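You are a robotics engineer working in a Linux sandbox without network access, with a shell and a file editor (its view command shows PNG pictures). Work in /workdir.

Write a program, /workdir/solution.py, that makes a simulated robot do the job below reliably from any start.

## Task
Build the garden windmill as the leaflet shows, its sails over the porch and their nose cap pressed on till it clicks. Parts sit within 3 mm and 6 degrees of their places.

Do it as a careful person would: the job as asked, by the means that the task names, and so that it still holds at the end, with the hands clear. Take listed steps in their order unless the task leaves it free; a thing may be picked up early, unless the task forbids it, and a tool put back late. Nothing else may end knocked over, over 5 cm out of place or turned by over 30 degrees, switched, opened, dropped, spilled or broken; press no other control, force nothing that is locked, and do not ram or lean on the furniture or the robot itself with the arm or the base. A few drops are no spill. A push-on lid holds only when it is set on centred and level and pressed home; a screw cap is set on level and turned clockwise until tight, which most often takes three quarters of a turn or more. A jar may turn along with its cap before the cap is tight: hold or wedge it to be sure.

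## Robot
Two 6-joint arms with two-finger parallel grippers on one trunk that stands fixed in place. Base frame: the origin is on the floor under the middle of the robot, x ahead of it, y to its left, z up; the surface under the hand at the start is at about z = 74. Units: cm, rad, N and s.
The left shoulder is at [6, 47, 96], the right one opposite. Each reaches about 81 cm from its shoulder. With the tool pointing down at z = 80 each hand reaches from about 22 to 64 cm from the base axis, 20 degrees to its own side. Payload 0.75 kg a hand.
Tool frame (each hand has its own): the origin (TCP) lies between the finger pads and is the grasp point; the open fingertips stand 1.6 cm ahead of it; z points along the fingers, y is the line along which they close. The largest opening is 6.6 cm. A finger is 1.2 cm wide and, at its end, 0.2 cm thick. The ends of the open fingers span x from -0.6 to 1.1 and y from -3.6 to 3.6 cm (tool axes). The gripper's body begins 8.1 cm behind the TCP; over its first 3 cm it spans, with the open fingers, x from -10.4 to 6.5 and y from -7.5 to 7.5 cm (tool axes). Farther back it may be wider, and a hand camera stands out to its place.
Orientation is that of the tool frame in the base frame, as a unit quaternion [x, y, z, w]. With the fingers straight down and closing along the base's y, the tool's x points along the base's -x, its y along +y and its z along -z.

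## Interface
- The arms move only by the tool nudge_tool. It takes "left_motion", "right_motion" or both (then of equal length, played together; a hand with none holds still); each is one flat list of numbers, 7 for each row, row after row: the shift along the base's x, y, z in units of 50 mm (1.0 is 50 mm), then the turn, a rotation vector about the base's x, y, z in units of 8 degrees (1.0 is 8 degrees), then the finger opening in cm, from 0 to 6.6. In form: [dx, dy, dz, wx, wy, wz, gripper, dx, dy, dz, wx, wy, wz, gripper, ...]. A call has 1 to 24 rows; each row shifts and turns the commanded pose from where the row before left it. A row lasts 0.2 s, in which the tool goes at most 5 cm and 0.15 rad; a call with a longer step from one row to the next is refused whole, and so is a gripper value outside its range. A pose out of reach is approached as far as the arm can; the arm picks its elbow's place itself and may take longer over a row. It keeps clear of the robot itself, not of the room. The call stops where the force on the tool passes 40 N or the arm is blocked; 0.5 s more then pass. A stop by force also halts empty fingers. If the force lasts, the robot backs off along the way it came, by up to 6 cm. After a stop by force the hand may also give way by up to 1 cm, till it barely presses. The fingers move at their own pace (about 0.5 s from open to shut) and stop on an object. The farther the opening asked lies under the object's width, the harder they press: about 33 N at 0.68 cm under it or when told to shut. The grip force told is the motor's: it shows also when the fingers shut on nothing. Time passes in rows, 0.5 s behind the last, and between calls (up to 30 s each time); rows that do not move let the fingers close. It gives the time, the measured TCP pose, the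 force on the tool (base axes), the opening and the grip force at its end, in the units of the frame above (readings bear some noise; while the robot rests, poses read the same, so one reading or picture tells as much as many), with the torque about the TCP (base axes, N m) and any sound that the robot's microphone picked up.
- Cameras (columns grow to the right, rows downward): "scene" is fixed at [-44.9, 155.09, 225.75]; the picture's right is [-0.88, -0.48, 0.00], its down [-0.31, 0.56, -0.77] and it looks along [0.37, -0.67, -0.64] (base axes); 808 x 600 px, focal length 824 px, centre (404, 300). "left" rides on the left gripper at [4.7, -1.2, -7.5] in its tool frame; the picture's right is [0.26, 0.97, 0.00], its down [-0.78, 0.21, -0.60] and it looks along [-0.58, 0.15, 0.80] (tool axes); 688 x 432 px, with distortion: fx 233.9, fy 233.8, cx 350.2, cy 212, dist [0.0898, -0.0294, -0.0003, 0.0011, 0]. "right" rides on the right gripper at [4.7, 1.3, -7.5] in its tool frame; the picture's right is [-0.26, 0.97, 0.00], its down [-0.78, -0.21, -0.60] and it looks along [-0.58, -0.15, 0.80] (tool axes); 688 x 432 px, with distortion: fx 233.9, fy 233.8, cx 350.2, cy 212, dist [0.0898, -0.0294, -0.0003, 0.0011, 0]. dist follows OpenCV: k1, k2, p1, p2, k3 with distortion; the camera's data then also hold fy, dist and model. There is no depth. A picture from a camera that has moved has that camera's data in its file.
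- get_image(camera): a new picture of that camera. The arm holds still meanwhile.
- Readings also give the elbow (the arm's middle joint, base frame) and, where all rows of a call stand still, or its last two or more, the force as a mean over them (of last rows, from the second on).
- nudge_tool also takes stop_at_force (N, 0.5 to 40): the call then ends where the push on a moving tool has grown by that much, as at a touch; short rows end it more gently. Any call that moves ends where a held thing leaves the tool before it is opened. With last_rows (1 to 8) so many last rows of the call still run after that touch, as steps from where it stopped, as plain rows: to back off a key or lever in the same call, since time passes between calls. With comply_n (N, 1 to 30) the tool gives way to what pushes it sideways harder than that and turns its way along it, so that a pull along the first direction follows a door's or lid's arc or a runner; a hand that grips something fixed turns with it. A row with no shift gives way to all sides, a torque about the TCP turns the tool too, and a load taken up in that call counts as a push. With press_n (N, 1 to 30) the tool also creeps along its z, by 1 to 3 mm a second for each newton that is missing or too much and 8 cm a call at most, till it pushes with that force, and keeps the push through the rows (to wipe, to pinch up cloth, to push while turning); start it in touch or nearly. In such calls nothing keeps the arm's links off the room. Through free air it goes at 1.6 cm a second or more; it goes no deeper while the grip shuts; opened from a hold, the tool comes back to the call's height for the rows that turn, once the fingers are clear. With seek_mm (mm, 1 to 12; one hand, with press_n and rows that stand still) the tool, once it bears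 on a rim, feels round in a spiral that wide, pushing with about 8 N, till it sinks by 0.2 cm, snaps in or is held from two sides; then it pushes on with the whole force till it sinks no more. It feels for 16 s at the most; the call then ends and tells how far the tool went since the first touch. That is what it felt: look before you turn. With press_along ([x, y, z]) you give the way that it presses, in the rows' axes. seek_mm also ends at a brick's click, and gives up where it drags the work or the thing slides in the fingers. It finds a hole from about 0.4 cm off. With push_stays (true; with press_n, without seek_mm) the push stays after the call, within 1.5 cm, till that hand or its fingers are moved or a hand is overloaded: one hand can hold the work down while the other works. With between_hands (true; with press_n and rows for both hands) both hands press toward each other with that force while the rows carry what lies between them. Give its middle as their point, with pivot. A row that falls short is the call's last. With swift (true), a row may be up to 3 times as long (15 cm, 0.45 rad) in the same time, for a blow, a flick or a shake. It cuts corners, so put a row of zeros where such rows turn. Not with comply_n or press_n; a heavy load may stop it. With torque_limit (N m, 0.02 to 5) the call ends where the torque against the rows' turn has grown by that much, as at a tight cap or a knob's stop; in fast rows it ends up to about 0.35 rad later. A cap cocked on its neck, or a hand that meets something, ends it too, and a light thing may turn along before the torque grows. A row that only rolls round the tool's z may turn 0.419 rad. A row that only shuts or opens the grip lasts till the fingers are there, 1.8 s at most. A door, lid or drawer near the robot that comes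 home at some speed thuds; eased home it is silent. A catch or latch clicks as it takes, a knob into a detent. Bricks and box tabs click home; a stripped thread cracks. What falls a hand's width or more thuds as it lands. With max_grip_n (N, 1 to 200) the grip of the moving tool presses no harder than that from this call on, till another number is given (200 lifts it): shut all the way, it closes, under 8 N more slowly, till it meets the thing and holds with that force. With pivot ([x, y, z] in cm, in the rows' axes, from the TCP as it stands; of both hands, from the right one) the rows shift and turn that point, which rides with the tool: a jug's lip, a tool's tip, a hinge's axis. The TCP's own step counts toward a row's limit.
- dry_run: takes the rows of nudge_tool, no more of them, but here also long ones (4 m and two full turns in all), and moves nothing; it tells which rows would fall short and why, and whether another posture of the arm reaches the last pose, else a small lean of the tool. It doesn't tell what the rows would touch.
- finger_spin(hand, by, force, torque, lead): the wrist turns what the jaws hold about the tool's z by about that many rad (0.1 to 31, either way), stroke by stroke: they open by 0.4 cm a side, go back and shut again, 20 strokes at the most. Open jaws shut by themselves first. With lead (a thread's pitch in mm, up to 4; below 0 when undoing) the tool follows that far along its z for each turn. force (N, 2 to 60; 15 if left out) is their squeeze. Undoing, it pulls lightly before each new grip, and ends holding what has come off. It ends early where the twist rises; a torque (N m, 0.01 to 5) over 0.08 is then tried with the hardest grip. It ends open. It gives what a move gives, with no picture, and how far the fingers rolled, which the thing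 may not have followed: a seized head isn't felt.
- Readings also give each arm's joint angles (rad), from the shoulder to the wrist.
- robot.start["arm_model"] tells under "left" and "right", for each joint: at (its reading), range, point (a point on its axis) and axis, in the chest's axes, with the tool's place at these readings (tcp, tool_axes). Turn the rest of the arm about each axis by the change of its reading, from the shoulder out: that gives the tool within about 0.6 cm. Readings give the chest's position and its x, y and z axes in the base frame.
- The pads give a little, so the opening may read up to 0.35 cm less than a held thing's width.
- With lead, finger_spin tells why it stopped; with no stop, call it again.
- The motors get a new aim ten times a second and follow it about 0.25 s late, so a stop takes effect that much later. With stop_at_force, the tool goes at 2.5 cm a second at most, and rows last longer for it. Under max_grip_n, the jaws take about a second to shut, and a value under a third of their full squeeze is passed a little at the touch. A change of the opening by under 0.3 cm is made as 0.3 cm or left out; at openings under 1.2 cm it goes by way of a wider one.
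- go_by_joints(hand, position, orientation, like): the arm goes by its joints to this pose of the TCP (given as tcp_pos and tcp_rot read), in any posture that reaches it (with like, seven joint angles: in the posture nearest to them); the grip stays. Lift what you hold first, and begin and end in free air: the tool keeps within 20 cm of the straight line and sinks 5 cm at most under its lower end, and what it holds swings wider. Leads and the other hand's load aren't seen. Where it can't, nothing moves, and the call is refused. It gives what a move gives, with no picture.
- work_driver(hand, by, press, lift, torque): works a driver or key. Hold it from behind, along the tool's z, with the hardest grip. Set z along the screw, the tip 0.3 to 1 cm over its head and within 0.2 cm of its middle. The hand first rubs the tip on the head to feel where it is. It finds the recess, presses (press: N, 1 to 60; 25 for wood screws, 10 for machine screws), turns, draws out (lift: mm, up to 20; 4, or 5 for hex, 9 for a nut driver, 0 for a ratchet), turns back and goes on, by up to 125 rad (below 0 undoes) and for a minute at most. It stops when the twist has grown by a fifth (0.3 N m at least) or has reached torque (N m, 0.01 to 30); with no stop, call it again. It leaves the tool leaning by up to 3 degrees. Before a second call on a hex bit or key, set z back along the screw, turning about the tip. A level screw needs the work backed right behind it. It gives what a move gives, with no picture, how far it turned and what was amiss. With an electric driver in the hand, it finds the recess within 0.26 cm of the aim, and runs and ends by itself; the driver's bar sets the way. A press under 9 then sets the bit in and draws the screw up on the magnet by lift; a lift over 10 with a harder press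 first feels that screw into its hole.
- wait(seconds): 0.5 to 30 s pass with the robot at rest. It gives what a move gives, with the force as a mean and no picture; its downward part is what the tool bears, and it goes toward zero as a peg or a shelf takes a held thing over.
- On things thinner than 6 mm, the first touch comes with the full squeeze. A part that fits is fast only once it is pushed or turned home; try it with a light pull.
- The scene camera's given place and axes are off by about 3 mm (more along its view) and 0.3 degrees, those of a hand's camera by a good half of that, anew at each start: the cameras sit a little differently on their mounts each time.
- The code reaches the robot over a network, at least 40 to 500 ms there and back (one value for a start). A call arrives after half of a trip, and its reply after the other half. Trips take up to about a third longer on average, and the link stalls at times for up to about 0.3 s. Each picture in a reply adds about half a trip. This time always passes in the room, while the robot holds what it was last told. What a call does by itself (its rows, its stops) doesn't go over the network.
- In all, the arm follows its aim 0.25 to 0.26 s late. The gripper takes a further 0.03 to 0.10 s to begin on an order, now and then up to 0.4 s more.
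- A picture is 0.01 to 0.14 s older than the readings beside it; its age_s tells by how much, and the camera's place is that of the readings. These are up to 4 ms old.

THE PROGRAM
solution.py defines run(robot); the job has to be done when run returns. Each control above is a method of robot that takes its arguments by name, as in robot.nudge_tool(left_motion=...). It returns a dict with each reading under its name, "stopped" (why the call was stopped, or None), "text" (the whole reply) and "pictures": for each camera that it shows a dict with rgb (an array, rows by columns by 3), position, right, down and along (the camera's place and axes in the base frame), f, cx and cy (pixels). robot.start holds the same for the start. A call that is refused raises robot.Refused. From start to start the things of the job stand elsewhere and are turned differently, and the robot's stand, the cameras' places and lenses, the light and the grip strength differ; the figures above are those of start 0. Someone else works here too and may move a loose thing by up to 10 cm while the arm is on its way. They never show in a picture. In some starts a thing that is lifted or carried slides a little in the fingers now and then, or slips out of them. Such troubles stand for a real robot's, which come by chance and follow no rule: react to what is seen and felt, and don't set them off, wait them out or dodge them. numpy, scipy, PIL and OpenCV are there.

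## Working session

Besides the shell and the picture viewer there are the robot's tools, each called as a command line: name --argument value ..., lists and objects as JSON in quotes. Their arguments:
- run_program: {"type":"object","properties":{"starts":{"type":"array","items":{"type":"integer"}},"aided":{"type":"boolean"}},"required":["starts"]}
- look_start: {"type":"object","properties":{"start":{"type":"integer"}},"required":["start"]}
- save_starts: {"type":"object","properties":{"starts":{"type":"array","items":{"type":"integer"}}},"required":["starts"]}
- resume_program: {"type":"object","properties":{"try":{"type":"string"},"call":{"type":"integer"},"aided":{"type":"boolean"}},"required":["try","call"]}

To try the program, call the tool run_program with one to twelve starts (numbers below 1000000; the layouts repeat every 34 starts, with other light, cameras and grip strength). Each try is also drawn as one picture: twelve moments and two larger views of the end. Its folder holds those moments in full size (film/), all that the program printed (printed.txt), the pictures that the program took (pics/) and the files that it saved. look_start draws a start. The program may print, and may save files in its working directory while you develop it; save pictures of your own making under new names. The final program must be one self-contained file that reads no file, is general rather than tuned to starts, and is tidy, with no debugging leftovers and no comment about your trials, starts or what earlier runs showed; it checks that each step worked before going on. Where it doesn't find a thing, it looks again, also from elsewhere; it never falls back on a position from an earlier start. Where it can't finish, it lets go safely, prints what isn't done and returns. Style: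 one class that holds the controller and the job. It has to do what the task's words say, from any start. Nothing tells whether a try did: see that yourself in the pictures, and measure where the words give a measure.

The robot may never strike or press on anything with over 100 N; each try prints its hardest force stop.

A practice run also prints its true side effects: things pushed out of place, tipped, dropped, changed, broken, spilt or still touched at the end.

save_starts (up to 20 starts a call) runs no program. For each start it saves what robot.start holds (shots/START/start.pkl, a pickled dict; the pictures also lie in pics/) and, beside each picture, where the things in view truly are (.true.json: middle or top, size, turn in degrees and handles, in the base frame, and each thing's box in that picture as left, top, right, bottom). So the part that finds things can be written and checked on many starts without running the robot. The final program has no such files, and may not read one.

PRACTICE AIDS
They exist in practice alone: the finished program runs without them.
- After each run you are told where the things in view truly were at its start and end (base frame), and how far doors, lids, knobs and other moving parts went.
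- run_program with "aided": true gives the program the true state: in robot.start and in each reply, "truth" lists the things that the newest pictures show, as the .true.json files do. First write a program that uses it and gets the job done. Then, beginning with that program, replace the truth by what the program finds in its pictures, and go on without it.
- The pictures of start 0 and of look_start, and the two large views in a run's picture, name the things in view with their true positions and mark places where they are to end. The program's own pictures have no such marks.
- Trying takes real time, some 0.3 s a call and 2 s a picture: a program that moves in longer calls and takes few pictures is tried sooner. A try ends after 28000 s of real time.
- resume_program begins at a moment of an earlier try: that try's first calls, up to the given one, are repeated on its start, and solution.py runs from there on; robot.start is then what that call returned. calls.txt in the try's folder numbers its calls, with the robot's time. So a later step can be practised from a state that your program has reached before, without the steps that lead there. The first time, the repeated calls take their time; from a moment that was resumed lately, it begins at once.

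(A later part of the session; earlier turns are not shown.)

```bash
cd /workdir && wc -l src/*.py dev/*.py && ls runs | tail -20
```

```text
    92 src/a_geom.py
   198 src/b_models.py
   133 src/c_arm.py
   330 src/d_vision.py
   343 src/e_belief.py
    94 src/f_motion.py
   103 src/g_plan.py
   147 src/h_job.py
    65 dev/ba.py
    76 dev/base.py
    47 dev/debug.py
    26 dev/det.py
    43 dev/dims.py
    23 dev/ed.py
    10 dev/fing.py
    19 dev/kerr.py
    30 dev/kreg.py
    40 dev/lib.py
    15 dev/mont.py
     8 dev/o1.py
    30 dev/paint.py
    19 dev/plan0.py
    84 dev/shapes.py
    15 dev/show.py
   136 dev/vcore.py
  2126 total
017_start27
017_start28
017_start29
017_start30
017_start31
017_start32
017_start33
018_start1
019_start1
019_start2
019_start4
020_start1
021_start1
022_start1
023_start1
024_start28
025_start28
026_start20
026_start28
026_start9
```

```bash
cd /workdir && cat src/a_geom.py src/b_models.py
```

```text
"""Builds the garden windmill with two arms, guided by the hand cameras.

Every part has a solid model. Its edges are fitted to the pictures, and one Kalman filter turns
the fits into the places of all parts and the true geometry of both arms. Grasps and paths are
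planned on the same models. Lengths are in cm, angles in rad, poses are 4 x 4 matrices.
"""
from types import SimpleNamespace as Bag

import cv2
import numpy as np
from numpy.linalg import inv
from scipy.ndimage import distance_transform_edt
from scipy.spatial import ConvexHull
from scipy.spatial.transform import Rotation

DEG = np.pi / 180
X, Y, Z = range(3)
UP = np.array([0.0, 0.0, 1.0])
TABLE = 74.0
HANDS = ("left", "right")
OTHER = dict(left="right", right="left")


# ---------------------------------------------------------------- poses

def move(x=0.0, y=0.0, z=0.0):
    pose = np.zeros(np.broadcast(x, y, z).shape + (4, 4)) + np.eye(4)
    pose[..., X, 3], pose[..., Y, 3], pose[..., Z, 3] = x, y, z
    return pose


def spin(axis, angle):
    pose = np.zeros(np.shape(angle) + (4, 4)) + np.eye(4)
    a, b = (axis + 1) % 3, (axis + 2) % 3
    pose[..., a, a] = pose[..., b, b] = np.cos(angle)
    pose[..., b, a] = np.sin(angle)
    pose[..., a, b] = -pose[..., b, a]
    return pose


def upright(x, y, z, yaw):
    return move(x, y, z) @ spin(Z, yaw)


def shifted(pose, by):
    return move(*np.moveaxis(np.asarray(by), -1, 0)) @ pose


def apply(pose, points):
    return np.asarray(points) @ np.swapaxes(pose[..., :3, :3], -1, -2) + pose[..., None, :3, 3]


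def place_of(pose):
    return pose[..., :3, 3]


def yaw_of(pose):
    return np.arctan2(pose[..., Y, X], pose[..., X, X])


def twist(step):
    """The pose of a shift and a rotation vector."""
    pose = move(step[..., X], step[..., Y], step[..., Z])
    pose[..., :3, :3] = Rotation.from_rotvec(step[..., 3:]).as_matrix()
    return pose


def untwist(pose):
    return np.concatenate([place_of(pose), Rotation.from_matrix(pose[..., :3, :3]).as_rotvec()], -1)


def adjoint(pose):
    """Carries a small twist from the pose's own axes into the axes that the pose is given in."""
    axes, (x, y, z) = pose[:3, :3], place_of(pose)
    out = np.zeros((6, 6))
    out[:3, :3] = out[3:, 3:] = axes
    out[:3, 3:] = np.array([[0, -z, y], [z, 0, -x], [-y, x, 0]]) @ axes
    return out


def wrap(angle, period=2 * np.pi):
    return (angle + period / 2) % period - period / 2


def length(vector):
    return np.sqrt(np.square(vector).sum(-1))


def unit(vector):
    return vector / (length(vector)[..., None] + 1e-12)


# ---------------------------------------------------------------- solid models

PAINTS = dict(
    table=(217, 177, 113), green=(96, 130, 93), brick=(235, 140, 100), slab=(188, 180, 152),
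    white=(295, 290, 262), pale=(278, 236, 150), thatch=(194, 160, 98), tar=(100, 92, 78),
    red=(250, 95, 70), cream=(255, 243, 197), yellow=(295, 238, 90), rack=(146, 111, 68),
    block=(195, 148, 92), iron=(80, 72, 62), plank=(228, 183, 107), door=(96, 130, 93), hole=(45, 40, 32),
    paper=(330, 330, 310))
SIDE_LIGHT = np.array([0.52, 0.46, 0.39])


def box(x0, x1, y0, y1, z0, z1):
    return np.array([(x, y, z) for x in (x0, x1) for y in (y0, y1) for z in (z0, z1)], float)


def post(width, depth, z0, z1):
    return box(-width / 2, width / 2, -depth / 2, depth / 2, z0, z1)


def lathe(sides, *rings):
    """Corners of a solid with a regular section; each ring is a width across flats and a height."""
    angles = (np.arange(sides) + 0.5) * 2 * np.pi / sides
    scale = 0.5 / np.cos(np.pi / sides)
    return np.array([(w * scale * np.cos(a), w * scale * np.sin(a), z) for w, z in rings for a in angles])


def prism(outline, y0, y1):
    return np.array([(x, y, z) for y in (y0, y1) for x, z in outline], float)


def around(times, shapes):
    return [(apply(spin(Z, k * 2 * np.pi / times), corners), paint)
            for k in range(times) for corners, paint in shapes]


def mirrored(shapes):
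    return [(corners * (side, 1, 1), paint) for side in (1, -1) for corners, paint in shapes]


def solid_set(shapes, spacing):
    """Face planes and points along the edges of a union of convex, painted solids."""
    planes, points, tangents = [], [], []
    for corners, _ in shapes:
        faces = ConvexHull(corners).equations
        faces = faces[np.unique(faces.round(4) + 0.0, axis=0, return_index=True)[1]]
        on_face = (np.abs(corners @ faces[:, :3].T + faces[:, 3]) < 1e-3).astype(int)
        planes.append(faces)
        for a, b in corners[np.argwhere(np.triu(on_face @ on_face.T, 1) >= 2)]:
            count = max(1, round(length(b - a) / spacing))
            points += [a + (b - a) * (k + 0.5) / count for k in range(count)]
            tangents += [unit(b - a)] * count
    counts = [len(faces) for faces in planes]
    corners = np.vstack([corners for corners, _ in shapes])
    solids = Bag(shapes=shapes, planes=np.vstack(planes), first=np.cumsum([0] + counts[:-1]),
                 owner=np.repeat(np.arange(len(shapes)), counts), corners=corners,
                 low=corners.min(0), high=corners.max(0),
                 paints=np.array([PAINTS[paint] for _, paint in shapes], float))
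    outside = distance_to(solids, np.array(points)) > -1e-3
    solids.points, solids.tangents = np.array(points)[outside], np.array(tangents)[outside]
    return solids


def distance_to(solids, points):
    """A lower bound of each point's distance from the solids; below zero inside."""
    heights = points @ solids.planes[:, :3].T + solids.planes[:, 3]
    return np.maximum.reduceat(heights, solids.first, axis=1).min(1)


def model(shapes, key, turns=1, bulk=None, grips=()):
    """A thing: its looks, the paint that gives it away, its symmetry, its bulk and where to hold it."""
    thing = solid_set(shapes, 0.16)
    thing.key, thing.turns, thing.grips, thing.templates = key, turns, grips, {}
    thing.bulk = solid_set([(corners, key) for corners in bulk] if bulk else shapes, 1.2)
    thing.radius = length(thing.corners[:, :2]).max()
    return thing


def grip(across, width, depth, tilts, at=(0, 0), spare=1.4, cost=0.0):
    """Jaws closing at these headings, fingertips down to this height, the tool leaning by these angles."""
    return [Bag(pose=upright(*at, depth + 0.3 * np.cos(t) + 0.5 * abs(np.sin(t)), a * DEG) @ spin(Y, np.pi + t) @ inv(PAD),
                width=width, opening=min(width + spare, WIDEST), cost=cost + (abs(t) - abs(tilts[0]) * DEG) ** 2)
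            for a in across for t in np.multiply(tilts, DEG)]


PAD = move(0.4, 0, 1.25)
WIDEST = 6.6
BY_X, BY_Y = (90, 270), (0, 180)
LEANS = (0, 10, -10, 20, -20, 30, -30, 40, -40, 50, -50, 60, -60)


def pegged(shapes, height, key, turns, bulk=None):
    peg = post(3, 3, height, height + 1.4)
    return model(shapes + [(peg, "pale")], key, turns, bulk and bulk + [peg],
                 grip(BY_X + BY_Y, 3.0, height + 0.3, LEANS))


def foot_model():
    frame = mirrored([(box(1.37, 1.7, -6.75, -4.7, 1.2, 1.8), "white")])
    frame.append((box(-1.7, 1.7, -7.08, -6.75, 1.2, 1.8), "white"))
    return pegged([(post(15, 15, 0, 1.2), "slab"), (lathe(8, (9.6, 1.2), (9.6, 5.8)), "brick")] + frame,
                  5.8, "brick", 1)


def porch_model():
    return model([(post(2.6, 1.8, 0, 3.2), "white"), (prism([(-1.3, 3.2), (1.3, 3.2), (0, 3.9)], -0.9, 0.9), "red"),
                  (box(-0.75, 0.75, -0.93, -0.8, 0.64, 2.9), "door")], "red", grips=grip(BY_X, 2.6, 2.0, LEANS))


def deck_model():
    slant = np.tan(np.pi / 8)
    walls = [[(side * r * slant, -r, 0) for side in (1, -1) for r in radii] for radii in ((7.1, 7.4), (8.0, 8.3))]
    end = np.array([(2.75, -7.4, 0), (2.75, -8.0, 0)])
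    walls.append(np.vstack([end, apply(spin(Z, np.pi / 4), end * (-1, 1, 1)), [(8 * slant, -8, 0)]]))
    rim = around(8, [(np.vstack([wall + 0.9 * UP, wall + 1.5 * UP]), "green") for wall in walls])
    plinth = lathe(8, (9.2, 0.9), (9.2, 1.8))
    return pegged([(lathe(8, (16.6, 0), (16.6, 0.9)), "plank"), (plinth, "white")] + rim, 1.8, "white", 4,
                  [lathe(8, (16.6, 0), (16.6, 1.5)), plinth])


def railing_model():
    balusters = [(post(0.38, 0.36, 1.05, 2.65) + (0.82 * k, 0, 0), "white") for k in range(-3, 4)]
    return model([(post(5.4, 0.5, 0, 1.05), "white"), (post(5.4, 0.5, 2.65, 3.2), "white")] + balusters,
                 "white", 2, [post(5.4, 0.5, 0, 3.2)],
                 grip(BY_Y, 0.5, 2.7, LEANS[:9]) + grip(BY_X, 5.4, 2.6, LEANS[:9], spare=0.8, cost=0.5))


def storey_model(width, height, window_width, window_height):
    body = lathe(8, (width, 0), (width - 1.2, height))
    window = np.array([(x, 0.6 * z / height - width / 2 - y, z) for x, y, z in
                       post(window_width, 0.12, -window_height / 2, window_height / 2) + 0.475 * height * UP])
    return pegged([(body, "thatch")] + around(4, [(window, "white")]), height, "pale", 4, [body])


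def floor_model():
    base = post(5.8, 7.8, 0, 1.8)
    cheeks = [box(0.5, 1.85, -2.07, 2.92, 1.8, 2.6), box(1.1, 1.85, -2.94, -2.07, 1.8, 2.6),
              box(0.5, 1.85, -3.4, -2.94, 1.8, 2.6)]
    return model([(base, "green"), (box(-1.85, 1.85, 2.92, 3.4, 1.8, 2.6), "pale")]
                 + mirrored([(cheek, "pale") for cheek in cheeks]), "green", 1, [base, post(3.7, 6.8, 1.8, 2.6)],
                 grip(BY_X, 3.7, 1.98, LEANS))


def shaft_model():
    pieces = [post(0.8, 1.6, 0, 7.6), post(2, 1.6, 5.0, 5.7), post(0.74, 1.18, 7.6, 8.8),
              post(0.55, 0.87, 8.8, 10.0), lathe(10, (0.46, 10.0), (0.46, 10.7), (0.25, 10.9))]
    return model([(piece, "iron") for piece in pieces], "iron", 2,
                 grips=grip(BY_X, 0.8, 6.6, (50, -50, 40, -40, 60, -60, 70, -70, 30, -30)))


def roof_model():
    def arch(inset):
        return [((2.9 - inset) * np.cos(a), 1.2 + (2.9 - inset) * np.sin(a)) for a in np.linspace(0, np.pi, 13)]

    body = prism([(-2.9, 0), (2.9, 0)] + arch(0), -3.9, 3.9)
    gable = [(prism(arch(0.3), -3.93, -3.8), "pale")] + mirrored([(box(0.45, 1.9, -3.93, -3.8, 0, 1.2), "pale")])
    holes = [(box(-0.45, 0.45, -3.94, -3.8, 1.2, 1.7), "hole"),
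             (prism([(-0.35, 3), (0.35, 3), (-0.35, 4.07), (0.35, 4.07), (0, 4.12)], -0.35, 0.35), "hole")]
    return model([(body, "tar")] + gable + holes, "tar", 1, [body], grip(BY_X, 5.8, 0.5, LEANS))


def sails_model(cloth, hole_x, hole_y):
    arm = [(box(hole_x / 2, 1.4, -1.4, 1.4, 0, 1.2), "green"),
           (box(-hole_x / 2, hole_x / 2, hole_y / 2, 1.4, 0, 1.2), "green"),
           (box(1.4, 11.6, -0.3, 0.3, 0, 0.55), "green"), (box(3.2, 11.6, -3.4, -0.3, 0.1, 0.35), cloth)]
    bulk = [post(2.8, 2.8, 0, 1.2), post(23.2, 0.6, 0, 0.55)] + [corners for corners, _ in around(2, arm[3:])]
    return model(around(2, arm), cloth, 2, bulk, grip(BY_Y, 2.8, 0.25, LEANS[:11]))


def finial_model():
    ball = lathe(10, (0.6, 2.6), (1.05, 2.9), (1.2, 3.2), (1.0, 3.55), (0.35, 3.8))
    return model([(lathe(8, (0.5, 0), (0.5, 1.05)), "red"), (lathe(12, (1.36, 1.05), (1.36, 2.5)), "red"),
                  (ball, "red")], "red", 24, [lathe(8, (1.4, 0), (1.4, 3.8))],
                 grip(range(0, 360, 15), 1.4, 1.45, LEANS[:11]))


def nose_model():
    return model([(lathe(16, (2, 0), (2, 1.55), (1.3, 1.95), (0.3, 2.2)), "yellow")], "yellow", 24,
                 [lathe(8, (2, 0), (2, 2.2))], grip(range(0, 360, 15), 2.0, 0.5, LEANS[:11]))


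RACK_PLACES = [move(x, 3.4 * row - 5.1, 1.0) for row in range(4) for x in (-3.5, 3.5)]
RACK = [(post(14, 12.4, 0, 1.0), "rack")] + [(box(-6.75, 6.75, y + 0.31 * side, y + 0.67 * side, 1.0, 1.7), "rack")
                                             for y in (-5.1, -1.7, 1.7, 5.1) for side in (1, -1)]
BLOCK = [(post(6, 5, 0, 3.2), "block"), (box(-3, 3, -7.5, -2.5, 0, 2), "block"),
         (box(-0.35, 0.35, -5.85, -5.15, 1.9, 2.01), "hole")]
BOARD = apply(spin(X, -29 * DEG), post(42, 0.02, 0, 30.2))
MODELS = dict(
    foot=foot_model(), porch=porch_model(), deck=deck_model(), railing=railing_model(),
    large=storey_model(9.2, 4.4, 1.37, 1.55), medium=storey_model(8.0, 4.2, 1.21, 1.33),
    small=storey_model(6.8, 4.0, 1.06, 1.11), floor=floor_model(), shaft=shaft_model(), roof=roof_model(),
    cream=sails_model("cream", 0.85, 1.27), red=sails_model("red", 0.96, 0.66),
    finial=finial_model(), nose=nose_model(), rack=model(RACK, "rack", 2, [post(14, 12.4, 0, 1.7)]),
    block=model(BLOCK, "block"),
    leaflet=model([(BOARD, "paper")], "paper", 1, [np.vstack([BOARD, BOARD * (1, 1, 0)])]))
MODELS["full rack"] = model(RACK + [(apply(at, post(5.4, 0.5, 0, 3.2)), "white") for at in RACK_PLACES], "white", 2)
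MODELS["full block"] = model(BLOCK + [(corners + 0.6 * UP, paint) for corners, paint in MODELS["shaft"].shapes], "iron")
```

```bash
cd /workdir && cat src/c_arm.py src/d_vision.py
```

```text
# ---------------------------------------------------------------- the arm

SHOULDERS = dict(left=move(6, 47, 96), right=move(6, -47, 96))
JOINT_SIGNS = dict(left=np.array([-1, 1, 1, -1, 1, -1]), right=np.ones(6))
JOINT_AXES = (Z, Y, Y, Z, Y, Z)
LINKS = (move(), move(), move(5.955, 0, 30), move(z=30), move(), move(z=19.97))
JOINT_LOW = np.array([-2.0, -0.9, 0.45, -2.95, 0.28, -2.95])
JOINT_HIGH = np.array([2.0, 1.2, 2.75, 2.95, 2.0, 2.95])
RUN_UP = np.array([4, 8, 10, 10, 10, 10]) / 1000
PARKED = np.array([0.0, -0.45, 1.9, 0.0, 1.2, 0.0])
PLATFORM = solid_set([(box(-25, 17, -62, 62, 70, 83.3), "iron")]
                     + [(box(-2, 14, y - 8, y + 8, 83, 101), "iron") for y in (47, -47)], 50)


def joint_frames(joints):
    """The frame behind each joint, from the shoulder; the last is the tool's."""
    frames = [np.eye(4)]
    for j in range(6):
        frames.append(frames[-1] @ LINKS[j] @ spin(JOINT_AXES[j], joints[..., j]))
    return frames[1:]


def solve_joints(pose):
    """Joint angles for tool poses given from the shoulder; out of reach, the arm comes out straight."""
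    x, y, z = np.moveaxis(place_of(pose) - 19.97 * pose[..., :3, Z], -1, 0)
    upper, crook = np.hypot(5.955, 30), np.arctan2(5.955, 30)
    bend = np.arccos(np.clip((x * x + y * y + z * z - upper ** 2 - 900) / (60 * upper), -1, 1))
    waist = np.arctan2(y, x)
    lift = np.arctan2(np.hypot(x, y), z) - np.arctan2(30 * np.sin(bend), upper + 30 * np.cos(bend)) - crook
    wrist = spin(Y, -lift - bend - crook) @ spin(Z, -waist) @ pose
    return np.stack([waist, lift, bend + crook, np.arctan2(wrist[..., Y, Z], wrist[..., X, Z]),
                     np.arccos(np.clip(wrist[..., Z, Z], -1, 1)), np.arctan2(wrist[..., Z, Y], -wrist[..., Z, X])], -1)


def joint_motion(joints, axes):
    """How each joint moves axes that ride with the tool and are given from the shoulder."""
    return np.transpose([adjoint(inv(axes) @ frame)[:, 3 + axis] for frame, axis in zip(joint_frames(joints), JOINT_AXES)])


def tool_steps(track):
    """The shifts and turns of the tool from each posture to the next."""
    poses = joint_frames(track)[-1]
    turns = Rotation.from_matrix(poses[1:, :3, :3] @ np.swapaxes(poses[:-1, :3, :3], 1, 2))
    return np.diff(place_of(poses), axis=0), turns.as_rotvec()


def strides(track, shift, turn):
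    """How many steps of at most this shift and turn it takes from each posture to the next."""
    shifts, turns = tool_steps(track)
    return np.max([length(shifts) / shift, length(turns) / turn, np.abs(np.diff(track, axis=0)).max(1) / turn], axis=0)


def resample(track, marks, wanted):
    return np.transpose([np.interp(wanted, marks, column) for column in np.transpose(track)])


def joint_room(joints):
    """How far the joint nearest to an end of its working range is from it."""
    return np.minimum(joints - JOINT_LOW, JOINT_HIGH - joints).min(-1)


def aims_for(joints, ways):
    """The aims that bring the joints there against gravity and friction; a way of 0 leaves a joint at rest."""
    frames = joint_frames(joints)
    elbow, wrist = place_of(frames[2]), place_of(frames[3])
    hand = place_of(frames[5] @ move(-1.5, 0, -10.5)) - wrist
    weight = 0.081 * elbow + 0.119 * wrist + 0.074 * hand
    shoulder, roll, pitch = ((np.cross(lever, -UP) * frames[j][..., :3, JOINT_AXES[j]]).sum(-1)
                             for j, lever in ((1, weight), (3, 0.074 * hand), (4, 0.074 * hand)))
    sag = np.stack(np.broadcast_arrays(0, 3 + 2.95 * shoulder, 6.5, 9 * roll, 6 * pitch, 0), -1)
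    play = np.stack(np.broadcast_arrays(3.2, 10.3 + 1.5 * shoulder, 8.5, 4, 4, 4), -1)
    return joints + (ways * play - sag) / 1000


FINGER = np.array([(x, 0.11 * (1.4 - z) + outer * thickness, z) for outer in (0, 1) for x, z, thickness in (
    (-0.1, 1.55, 0.25), (0.92, 1.55, 0.25), (2.3, -5.2, 2.1), (-2.6, -5.2, 2.1))])
KNUCKLE = prism([(1.9, -3.6), (2.8, -4.8), (2.8, -5.5), (2.2, -7.3), (-2.2, -7.3), (-2.7, -5.3)], 0.65, 3.0)
JAW = solid_set([(FINGER + np.sign(FINGER - (0.4, 0, 0)) * (0.08, 0, 0.08), "hole"), (KNUCKLE, "hole")], 50)
FINGER_POINTS = np.vstack([FINGER, solid_set([(FINGER, "iron")], 0.7).points, KNUCKLE,
                           np.linspace(FINGER[4:6].mean(0), FINGER[6:].mean(0), 8)])
HAND_BALLS = np.array(
    [(0, y, -9.9, 2.0) for y in (-5.8, -3, 0, 3, 5.8)] + [(5.0, y, -8.6, 1.7) for y in (-1.2, 1.2)]
    + [(3, 0, -10.5, 2.2), (-4.5, 0, -12.5, 2.6)] + [(-8, y, z, 2.7) for y in (-1, 1) for z in (-10.6, -13)]
    + [(0, 0, z, 3.6) for z in (-13, -16.5, -20)])
FOREARM_BALLS = np.array([(0, 0, z, 3.6) for z in np.arange(-30, 0, 4.3)])


def jaw_points(points, opening):
    return np.vstack([(points + (0, opening / 2, 0)) * (1, side, 1) for side in (1, -1)])


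def hand_balls(opening):
    """Centres and radii of balls that stand for the gripper and a margin round it, in the tool's axes."""
    fingers = jaw_points(FINGER_POINTS, opening)
    return np.vstack([np.c_[fingers, 0.06 * (1.55 - fingers[:, Z])], HAND_BALLS + (0, 0, 0, 0.5)])


def finger_balls(opening):
    """A few balls that enclose the fingers."""
    return np.array([(0, side * (opening / 2 + y), z, radius) for side in (1, -1)
                     for y, z, radius in ((0.2, 0.6, 1.2), (0.8, -2, 2), (1.6, -5.5, 2.9))])


def drawn_back(tools, out, distance):
    """Tool poses moved midway between this direction and their own way back."""
    return shifted(tools, distance * unit(unit(out) - tools[..., :3, Z]))


def fits_in(offsets, blur):
    """The chance that a part goes into its opening when it is this far off."""
    return (0.5 - 0.5 * np.tanh((np.abs(offsets) - 0.05) / blur)).prod(-1)


def load_balls(thing, pose):
    points, middle = np.vstack([thing.bulk.corners, thing.bulk.points]), (thing.low + thing.high) / 2
    points = np.vstack([points, middle + (points[::3] - middle) * (0.5, 0.5, 1)])
    return np.c_[apply(pose, points), np.zeros(len(points))]


def gaps(centres, radii, obstacles, far=3.0):
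    """For each set of balls, how near it comes to a (solids, pose) of the list; at most `far`."""
    gap = np.full(len(centres), far)
    low, high = centres - (radii + far)[:, None], centres + (radii + far)[:, None]
    lowest, highest = low.min(1), high.max(1)
    for solids, pose in obstacles:
        corners = apply(pose, solids.corners)
        sets = np.flatnonzero(((highest > corners.min(0)) & (lowest < corners.max(0))).all(-1))
        rows, balls = np.nonzero(((high[sets] > corners.min(0)) & (low[sets] < corners.max(0))).all(-1))
        if len(rows):
            np.minimum.at(gap, sets[rows], distance_to(solids, apply(inv(pose), centres[sets[rows], balls])) - radii[balls])
    return gap


# ---------------------------------------------------------------- pictures

SIGHTS = np.array([(np.sin(lean) * np.cos(a), np.sin(lean) * np.sin(a), np.cos(lean))
                   for lean, count in ((0, 1), (22 * DEG, 8), (42 * DEG, 12), (60 * DEG, 16))
                   for a in np.arange(count) * 2 * np.pi / count])


def tones(rgb):
    """Brightness and two colour differences, scaled for finding edges."""
    r, g, b = rgb[..., 0], rgb[..., 1], rgb[..., 2]
    total = r + g + b + 60
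    return np.stack([total / 520, 3.5 * (r - g) / total, 1.6 * (r + g - 2 * b) / total], -1)


def project(view, points):
    return points[..., :2] / np.maximum(points[..., 2:], 1e-3) * view.f + view.centre


def rays_of(view, pixels):
    return np.c_[(pixels - view.centre) / view.f, np.ones(len(pixels))]


def on_level(view, pixels, height):
    """Where the rays through these pixels meet a level plane."""
    rays, eye = rays_of(view, pixels) @ view.pose[:3, :3].T, place_of(view.pose)
    return eye + rays * ((height - eye[Z]) / np.minimum(rays[:, Z], -1e-3))[:, None]


def table_outline(views):
    """Half-planes (a, b, c) of the table top: a x + b y + c is below zero on it."""
    grid = np.stack(np.meshgrid(np.arange(10.0, 88), np.arange(-85.0, 85), [TABLE]), -1)[:, :, 0]
    wood, seen = 0, 0.01
    for view in views:
        pixels = project(view, apply(inv(view.pose), grid))
        wood, seen = wood + lookup(np.sqrt(view.wood) * view.free, pixels), seen + lookup(view.free, pixels)
    top = cv2.morphologyEx((wood / seen > 0.5).astype(np.uint8), cv2.MORPH_OPEN, np.ones((5, 5)))
    patches = cv2.connectedComponents(cv2.morphologyEx(top, cv2.MORPH_CLOSE, np.ones((7, 7))))[1] * top
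    return ConvexHull(grid[patches == np.bincount(patches[top > 0]).argmax()][:, :2]).equations


def ahead(points):
    """Whether points lie where the table roughly is."""
    return (points[..., X] > 19) & (points[..., X] < 88) & (np.abs(points[..., Y]) < 68)


def lookup(image, pixels):
    flat = np.clip(pixels, -9, 9999).astype(np.float32).reshape(len(pixels), -1, 2)
    return cv2.remap(image, flat, None, cv2.INTER_LINEAR).reshape(pixels.shape[:-1] + image.shape[2:])


def blank_out(view, mask, corners, margin):
    """Strikes a convex solid, given in the camera's axes, from a mask."""
    front, back = corners[corners[:, Z] >= 0.3], corners[corners[:, Z] < 0.3][:, None]
    if len(front):
        cut = back + (front - back) * ((0.3 - back[..., Z]) / (front[:, Z] - back[..., Z]))[..., None]
        hull = cv2.convexHull(project(view, np.vstack([front, cut.reshape(-1, 3)])).round().astype(np.int32))
        cv2.fillConvexPoly(mask, hull, 0)
        cv2.polylines(mask, [hull], True, 0, 2 * margin + 1)


def camera_pose(picture):
    pose = move(*picture["position"])
    pose[:3, :3] = Rotation.from_matrix(np.array([picture[k] for k in ("right", "down", "along")]).T).as_matrix()
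    return pose


def develop(picture):
    """A picture without lens distortion, with its tones and its light as judged by the table top."""
    f, centre = picture["f"], np.array([picture["cx"], picture["cy"]])
    lens, ideal = (np.array([[f, 0, centre[0]], [0, fy, centre[1]], [0, 0, 1]]) for fy in (picture.get("fy", f), f))
    inner = np.pad(np.ones(np.subtract(picture["rgb"].shape[:2], 8), np.uint8), 4)
    rgb, free = (cv2.undistort(image, lens, np.array(picture.get("dist", np.zeros(5))), None, ideal)
                 for image in (np.asarray(picture["rgb"], np.uint8), inner))
    view = Bag(rgb=rgb, f=f, centre=centre, pose=camera_pose(picture), free=free * inner, light=np.ones(3),
               tone=tones(cv2.GaussianBlur(rgb.astype(np.float32), (0, 0), 0.6)))
    pixels = np.argwhere(free[::8, ::8])[:, ::-1] * 8
    wood = rgb[pixels[:, 1], pixels[:, 0]].astype(float)
    wood = wood[ahead(on_level(view, pixels, TABLE)) & (wood[:, 0] > 90) & (wood[:, 1] > 1.1 * wood[:, 2])]
    if len(wood) > 30:
        view.light = np.percentile(wood, 55, axis=0) / PAINTS["table"]
    view.wood = likeness(view, view.tone, np.array(PAINTS["table"]), np.float32(1))
    return view


def cast(bodies, rays):
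    """Depth, paint, normal and body number where each ray first meets a (solids, pose) of the list."""
    hit = Bag(depth=np.full(len(rays), np.inf), paint=np.zeros((len(rays), 3)) + PAINTS["table"],
              normal=np.zeros((len(rays), 3)), body=np.full(len(rays), -1))
    for number, (solids, pose) in enumerate(bodies):
        eye, along = place_of(inv(pose)), rays @ pose[:3, :3] + 1e-12
        a, b = (solids.low - eye) / along, (solids.high - eye) / along
        near = np.flatnonzero(np.minimum(a, b).max(1).clip(0) < np.minimum(np.maximum(a, b).min(1), hit.depth))
        if not len(near):
            continue
        slope = solids.planes[:, :3] @ along[near].T + 1e-12
        reach = -(solids.planes[:, :3] @ eye + solids.planes[:, 3])[:, None] / slope
        entries = np.where(slope < 0, reach, -np.inf)
        entry = np.maximum.reduceat(entries, solids.first)
        leave = np.minimum.reduceat(np.where(slope > 0, reach, np.inf), solids.first)
        entry[(entry >= leave) | (entry <= 0)] = np.inf
        solid, depth = entry.argmin(0), entry.min(0)
        face = ((entries == depth) & (solids.owner[:, None] == solid)).argmax(0)
        first = depth < hit.depth[near]
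        near = near[first]
        hit.depth[near], hit.paint[near], hit.body[near] = depth[first], solids.paints[solid[first]], number
        hit.normal[near] = solids.planes[face[first], :3] @ pose[:3, :3].T
    return hit


def shaded(hit, up):
    """The colours of a cast under light from above, and how much each surface faces that light."""
    facing = np.where(hit.body < 0, 1, np.clip(hit.normal @ up, -0.2, 1))
    return hit.paint * (SIDE_LIGHT + (1 - SIDE_LIGHT) * facing[:, None]), facing


def likeness(view, seen, colours, facing):
    """From 0 to 1: how well the tones seen agree with these colours in the picture's light."""
    due = tones(np.minimum(colours * view.light, 255)).astype(np.float32)
    slack = (0.32 - 0.14 * facing).astype(np.float32)
    miss = (np.log((seen[..., 0] + 1e-3) / due[..., 0]) / slack) ** 2
    miss += ((seen[..., 1] - due[..., 1]) / (0.06 + 0.25 * np.abs(due[..., 1] - 0.24))) ** 2
    miss += ((seen[..., 2] - due[..., 2]) / (0.07 + 0.15 * np.abs(due[..., 2] - 0.47))) ** 2
    return 1 / (1 + 0.25 * miss) ** 2


def templates(thing, rest):
    """For each line of sight, points on and around a thing that rests so.

    A row holds the point, the thing's colour there or next to it, how much that surface faces the light,
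    whether the point is on the thing, and whether it bears the key paint.
    """
    key = rest.round(2).tobytes()
    if key not in thing.templates:
        corners, rows, random = apply(rest, thing.corners), [], np.random.default_rng(0)
        middle = (corners.min(0) + corners.max(0)) / 2
        for sight in SIGHTS:
            eye = move(*(middle + (30 + thing.radius) * sight)) @ spin(Z, np.arctan2(sight[Y], sight[X]))
            eye = eye @ spin(Y, np.arccos(sight[Z]) + np.pi)
            flat = project(Bag(f=1, centre=0), apply(inv(eye), corners))
            step = np.sqrt(np.ptp(flat, axis=0).prod()) / 36
            halo = round(0.012 / step) + 1
            grid = np.stack(np.meshgrid(*(np.arange(low - 2 * halo * step, high + 2 * halo * step, step)
                                          for low, high in zip(flat.min(0), flat.max(0))), [1.0]), -1)
            hit = cast([(thing, inv(eye) @ rest)], grid.reshape(-1, 3))
            away, nearest = distance_transform_edt(hit.body.reshape(grid.shape[:2]) < 0, return_indices=True)
            away, nearest = away.ravel(), np.ravel_multi_index(nearest, away.shape).ravel()
            used = np.flatnonzero((away == 0) | ((away > halo) & (away <= 2 * halo)))
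            colours, facing = shaded(hit, eye[Z, :3])
            _, group, sizes = np.unique(hit.paint[used] @ (1, 1e3, 1e6) + 0.5 * (facing[used] > 0.5),
                                        return_inverse=True, return_counts=True)
            share = np.cumsum(sizes[np.sort(group)] ** -0.5)
            order = np.lexsort((random.random(len(used)), group))
            drawn = used[order[np.searchsorted(share, (np.arange(120) + 0.5) / 120 * share[-1])]]
            source = nearest[drawn]
            rows.append(np.c_[apply(eye, grid.reshape(-1, 3)[drawn] * hit.depth[source, None]), colours[source],
                              facing[source], away[drawn] == 0, (hit.paint[drawn] == PAINTS[thing.key]).all(1)])
        thing.templates[key] = np.array(rows, np.float32)
    return thing.templates[key]


def match(view, template, spots, stride=1):
    """How much a picture speaks for a thing at each (x, y, yaw); what it doesn't show counts nothing."""
    poses = inv(view.pose) @ upright(spots[:, 0], spots[:, 1], TABLE, spots[:, 2])
    toward_eye = -np.einsum("nij,ni->nj", poses[:, :3, :3], place_of(poses)) - template[0, :, :3].mean(0)
    rows = template[(toward_eye @ SIGHTS.T).argmax(1), ::stride]
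    pixels = project(view, apply(poses.astype(np.float32), rows[..., :3]))
    like = likeness(view, lookup(view.tone, pixels), rows[..., 3:6], rows[..., 6])
    ground = lookup(view.ground, pixels)
    vote = 0.6 * (like - ground - 0.02) / (like + ground + 0.02) + 0.4 * (like - ground)
    return (np.where(rows[..., 7] > 0, vote, -np.maximum(vote, 0)) * lookup(view.unclaimed, pixels)).mean(1)


def search(views, thing, rest, random, allowed, keep=4):
    """The likeliest poses of a thing on the table by its colours, each with the pictures that show it best."""
    template = templates(thing, rest)
    marks = template[template[..., 8] > 0]
    typical = marks[marks[:, 6].argsort()[[len(marks) // 3, len(marks) * 5 // 6]]]
    seeds, scores = [np.zeros((0, 3))], [np.zeros(0)]
    for view in views:
        like = np.maximum(*(likeness(view, view.tone[::2, ::2], mark[3:6], mark[6]) for mark in typical))
        like = (like - view.ground[::2, ::2]) * view.unclaimed[::2, ::2]
        pixels = np.argwhere(like > 0.1)[:, ::-1] * 2
        pixels = pixels[allowed(on_level(view, pixels, TABLE))]
        if not len(pixels):
            continue
        _, cell, crowd = np.unique(pixels // 24 @ (1, 99), return_inverse=True, return_counts=True)
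        chance = like[pixels[:, 1] // 2, pixels[:, 0] // 2].astype(float) ** 2 / np.sqrt(crowd[cell])
        count = min(8 * len(pixels), 800 + 3000 // len(views))
        pixels = pixels[random.choice(len(pixels), count, p=chance / chance.sum())]
        mark, yaw = marks[random.integers(len(marks), size=count), None, :3], random.uniform(-np.pi, np.pi, count)
        places = on_level(view, pixels, TABLE + mark[:, 0, Z]) - apply(spin(Z, yaw), mark)[:, 0]
        seeds.append(np.c_[places[:, :2], yaw])
        scores.append(match(view, template, seeds[-1], 3))
    seeds, found = np.vstack(seeds)[np.argsort(-np.concatenate(scores))], []
    spread = np.array([0.5 + 0.15 * thing.radius, 0.5 + 0.15 * thing.radius, 0.12 + 1 / thing.radius])
    while len(seeds) and len(found) < keep:
        near = length(seeds[:, :2] - seeds[0, :2]) < 2 + 0.6 * thing.radius
        spots, seeds = seeds[near][:6], seeds[~near]
        pose = upright(spots[0, 0], spots[0, 1], TABLE, spots[0, 2])
        shown = np.array([lookup(view.unclaimed, project(view, apply(inv(view.pose) @ pose, template[0, :, :3]))).mean()
                          for view in views])
        nearest = np.argsort(-shown / [length(place_of(view.pose) - place_of(pose)) for view in views])[:3]
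        for scale in (1, 0.8, 0.6, 0.4, 0.3, 0.2, 0.12, 0.07):
            tries = np.repeat(spots[:max(1, round(6 * scale))], 20, axis=0)
            tries[1:] += random.normal(size=tries[1:].shape) * spread * scale
            tries = np.vstack([tries, spots[0] + np.outer(np.arange(1, 8), (0, 0, np.pi / 4))])
            score = sum(match(views[k], template, tries) for k in nearest) / (shown[nearest].sum() + 0.3)
            spots = tries[np.argsort(-score)]
        found.append(Bag(score=score.max(), pose=upright(spots[0, 0], spots[0, 1], TABLE, spots[0, 2]) @ rest,
                         views=[views[k] for k in nearest if shown[k] > 0.25]))
    return found


def visible_edges(view, bodies):
    """The edges of the first body that should show, with the change of tone due across each."""
    thing, pose = bodies[0]
    points, tangents = apply(pose, thing.points), thing.tangents @ pose[:3, :3].T
    flat = points[:, :2] / np.maximum(points[:, 2:], 1e-3)
    along = tangents[:, :2] - flat * tangents[:, 2:]
    span = length(along) * 0.16 * view.f / np.maximum(points[:, Z], 1e-3)
    span *= (points[:, Z] > 2) & (lookup(view.free, project(view, points)) > 0)
    pitch = max(2.5, span.sum() / 900)
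    used = np.flatnonzero(np.diff(np.cumsum(span) // pitch, prepend=0))
    points, flat, along = points[used], flat[used], unit(along[used])
    normals = np.c_[-along[:, 1], along[:, 0]]
    hit = cast(bodies, np.c_[np.r_[flat - 2e-4 * normals, flat + 2e-4 * normals], np.ones(2 * len(flat))])
    before, behind = np.split(tones(np.minimum(shaded(hit, view.pose[Z, :3])[0] * view.light, 270)), 2)
    shows = np.abs(np.minimum(*np.split(hit.depth, 2)) - points[:, Z]) < 0.03 + 0.002 * points[:, Z]
    smooth = np.equal(*np.split(hit.paint, 2)).all(1) & (np.multiply(*np.split(hit.normal, 2)).sum(1) > 0.8)
    shows &= (length(behind - before) > 0.1) & ~smooth
    points, normals = points[shows], normals[shows]
    slope = np.c_[normals, -(normals * flat[shows]).sum(1)] * view.f / points[:, 2:] @ pose[:3, :3]
    return Bag(pixels=project(view, points), normals=normals, step=(behind - before)[shows],
               outer=np.minimum(*np.split(hit.body, 2))[shows] < 0, points=apply(inv(pose), points),
               motion=np.c_[slope, np.cross(apply(inv(pose), points), slope)])


def edge_strength(view, edges, reach):
    """From 0 to 1 at each half pixel across each edge: how much the picture shows that edge there."""
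    offsets = np.arange(-reach - 1, reach + 1.1, 0.5)
    line = edges.pixels[:, None] + offsets[:, None] * edges.normals[:, None]
    along = edges.normals[:, None, ::-1] * (1, -1)
    profile = sum(lookup(view.tone, line + side * along) for side in (-0.7, 0.7)) / 2
    change = profile[:, 4:] - profile[:, :-4]
    size = length(change)
    agreement = np.clip((change * unit(edges.step)[:, None]).sum(-1) / (size + 1e-6), 0, 1) ** 2
    size *= np.maximum(agreement, 0.15 * edges.outer[:, None]) * lookup(view.free, line[:, 2:-2])
    return size ** 2 / (size ** 2 + (0.04 + 0.22 * length(edges.step))[:, None] ** 2), size


def rough_fit(view, edges, spread, random):
    """The twist, drawn from this covariance, that lays most edges on edges of the picture."""
    root = np.linalg.cholesky(spread + 1e-12 * np.eye(6))
    motion = edges.motion @ root
    scatter = np.percentile(length(motion), 80)
    reach = int(min(3.5 * scatter + 2, 36))
    some = slice(None, None, len(motion) // 130 + 1)
    strength = edge_strength(view, Bag(**{key: value[some] for key, value in vars(edges).items()}), reach)[0]
    best, scale, rows = np.zeros((1, 6)), 1.3, np.arange(len(strength))
    while scale * scatter > 0.4:
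        blurred = cv2.GaussianBlur(strength, (0, 1), max(0.6 * scale * scatter, 0.5))
        tries = np.vstack([best, best[random.integers(len(best), size=400)] + scale * random.normal(size=(400, 6))])
        columns = np.clip(np.rint(2 * (tries @ motion[some].T + reach)), 0, 4 * reach).astype(int)
        score = blurred[rows, columns].mean(1) * np.exp(-0.006 * np.square(tries).sum(1))
        best, scale = tries[np.argsort(-score)[:6]], 0.6 * scale
    return root @ best[0]


def fine_fit(view, edges, spread, drift):
    """Robust least squares on the edges near by, for a body that has gone `drift` from its prior.

    Gives the further twist, what the picture alone tells of it, and the share of edges found.
    The seventh unknown is how far bright surfaces bleed over dark ones.
    """
    strength, size = edge_strength(view, edges, 3)
    a, b, c = size[:, :-2], size[:, 1:-1], size[:, 2:]
    peak = (b > a) & (b >= c)
    offsets = np.arange(-2.5, 2.6, 0.5) + 0.25 * (c - a) / np.maximum(2 * b - a - c, 1e-6) * peak
    motion = np.c_[edges.motion, np.tanh(2 * edges.step[:, 0])]
    prior = np.zeros((7, 7))
    prior[:6, :6], prior[6, 6] = inv(spread + 1e-10 * np.eye(6)), 1 / 0.15 ** 2
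    step, rows = np.zeros(7), np.arange(len(motion))
    for width in (2.0, 1.4, 1.0, 0.8, 0.8):
        weights = peak * strength[:, 1:-1] / (1 + ((offsets - (motion @ step)[:, None]) / width) ** 2) ** 2
        chosen = weights.argmax(1)
        weighted = motion.T * weights[rows, chosen] * 1.5
        information, pull = weighted @ motion, weighted @ offsets[rows, chosen]
        step = np.linalg.solve(information + prior, pull - prior[:, :6] @ drift)
    share = information[:6, 6] / (information[6, 6] + prior[6, 6])
    return Bag(step=step[:6], information=information[:6, :6] - np.outer(share, information[6, :6]),
               pull=pull[:6] - share * pull[6], weights=weights[rows, chosen], quality=weights.max(1).mean())


def fit_body(view, bodies, spread, random):
    """Fits the first body to the picture; None if too little of it shows."""
    (thing, pose), drift = bodies[0], np.zeros(6)
    edges = visible_edges(view, bodies)
    for turn in range(5):
        if len(edges.pixels) < 10:
            return None
        if turn == 0 and np.einsum("ij,jk,ik->i", edges.motion, spread, edges.motion).mean() > 1:
            step = rough_fit(view, edges, spread, random)
        else:
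            fit = fine_fit(view, edges, spread, drift)
            step = fit.step
            if turn == 4 or np.abs(edges.motion @ step).max() < 1.2:
                fit.pull, fit.step, fit.edges = fit.pull + fit.information @ drift, drift + step, edges
                return fit
        drift = drift + step
        edges = visible_edges(view, [(thing, pose @ twist(drift))] + bodies[1:])


def mismatches(view, scenes, region):
    """How badly each of several scenes, drawn over a part of the picture, agrees with it."""
    outside = np.ones_like(view.free)
    blank_out(view, outside, region, 3)
    x, y, width, height = cv2.boundingRect((view.free > outside).astype(np.uint8))
    if width * height < 30:
        return np.zeros(len(scenes))
    stride = int(np.sqrt(width * height) / 110) + 1
    window = np.s_[y:y + height:stride, x:x + width:stride]
    used, seen = (view.free > outside)[window], view.tone[window]
    rays, misses = rays_of(view, np.mgrid[window][::-1].reshape(2, -1).T), []
    for bodies in scenes:
        colours = shaded(cast(bodies, rays), view.pose[Z, :3])[0].reshape(seen.shape) * view.light
        miss = np.square(seen - tones(cv2.GaussianBlur(np.minimum(colours, 255), (0, 0), 1.0 / stride))).sum(-1)
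        misses.append(stride ** 2 * (miss / (miss + 0.3))[used].sum())
    return np.array(misses)
```

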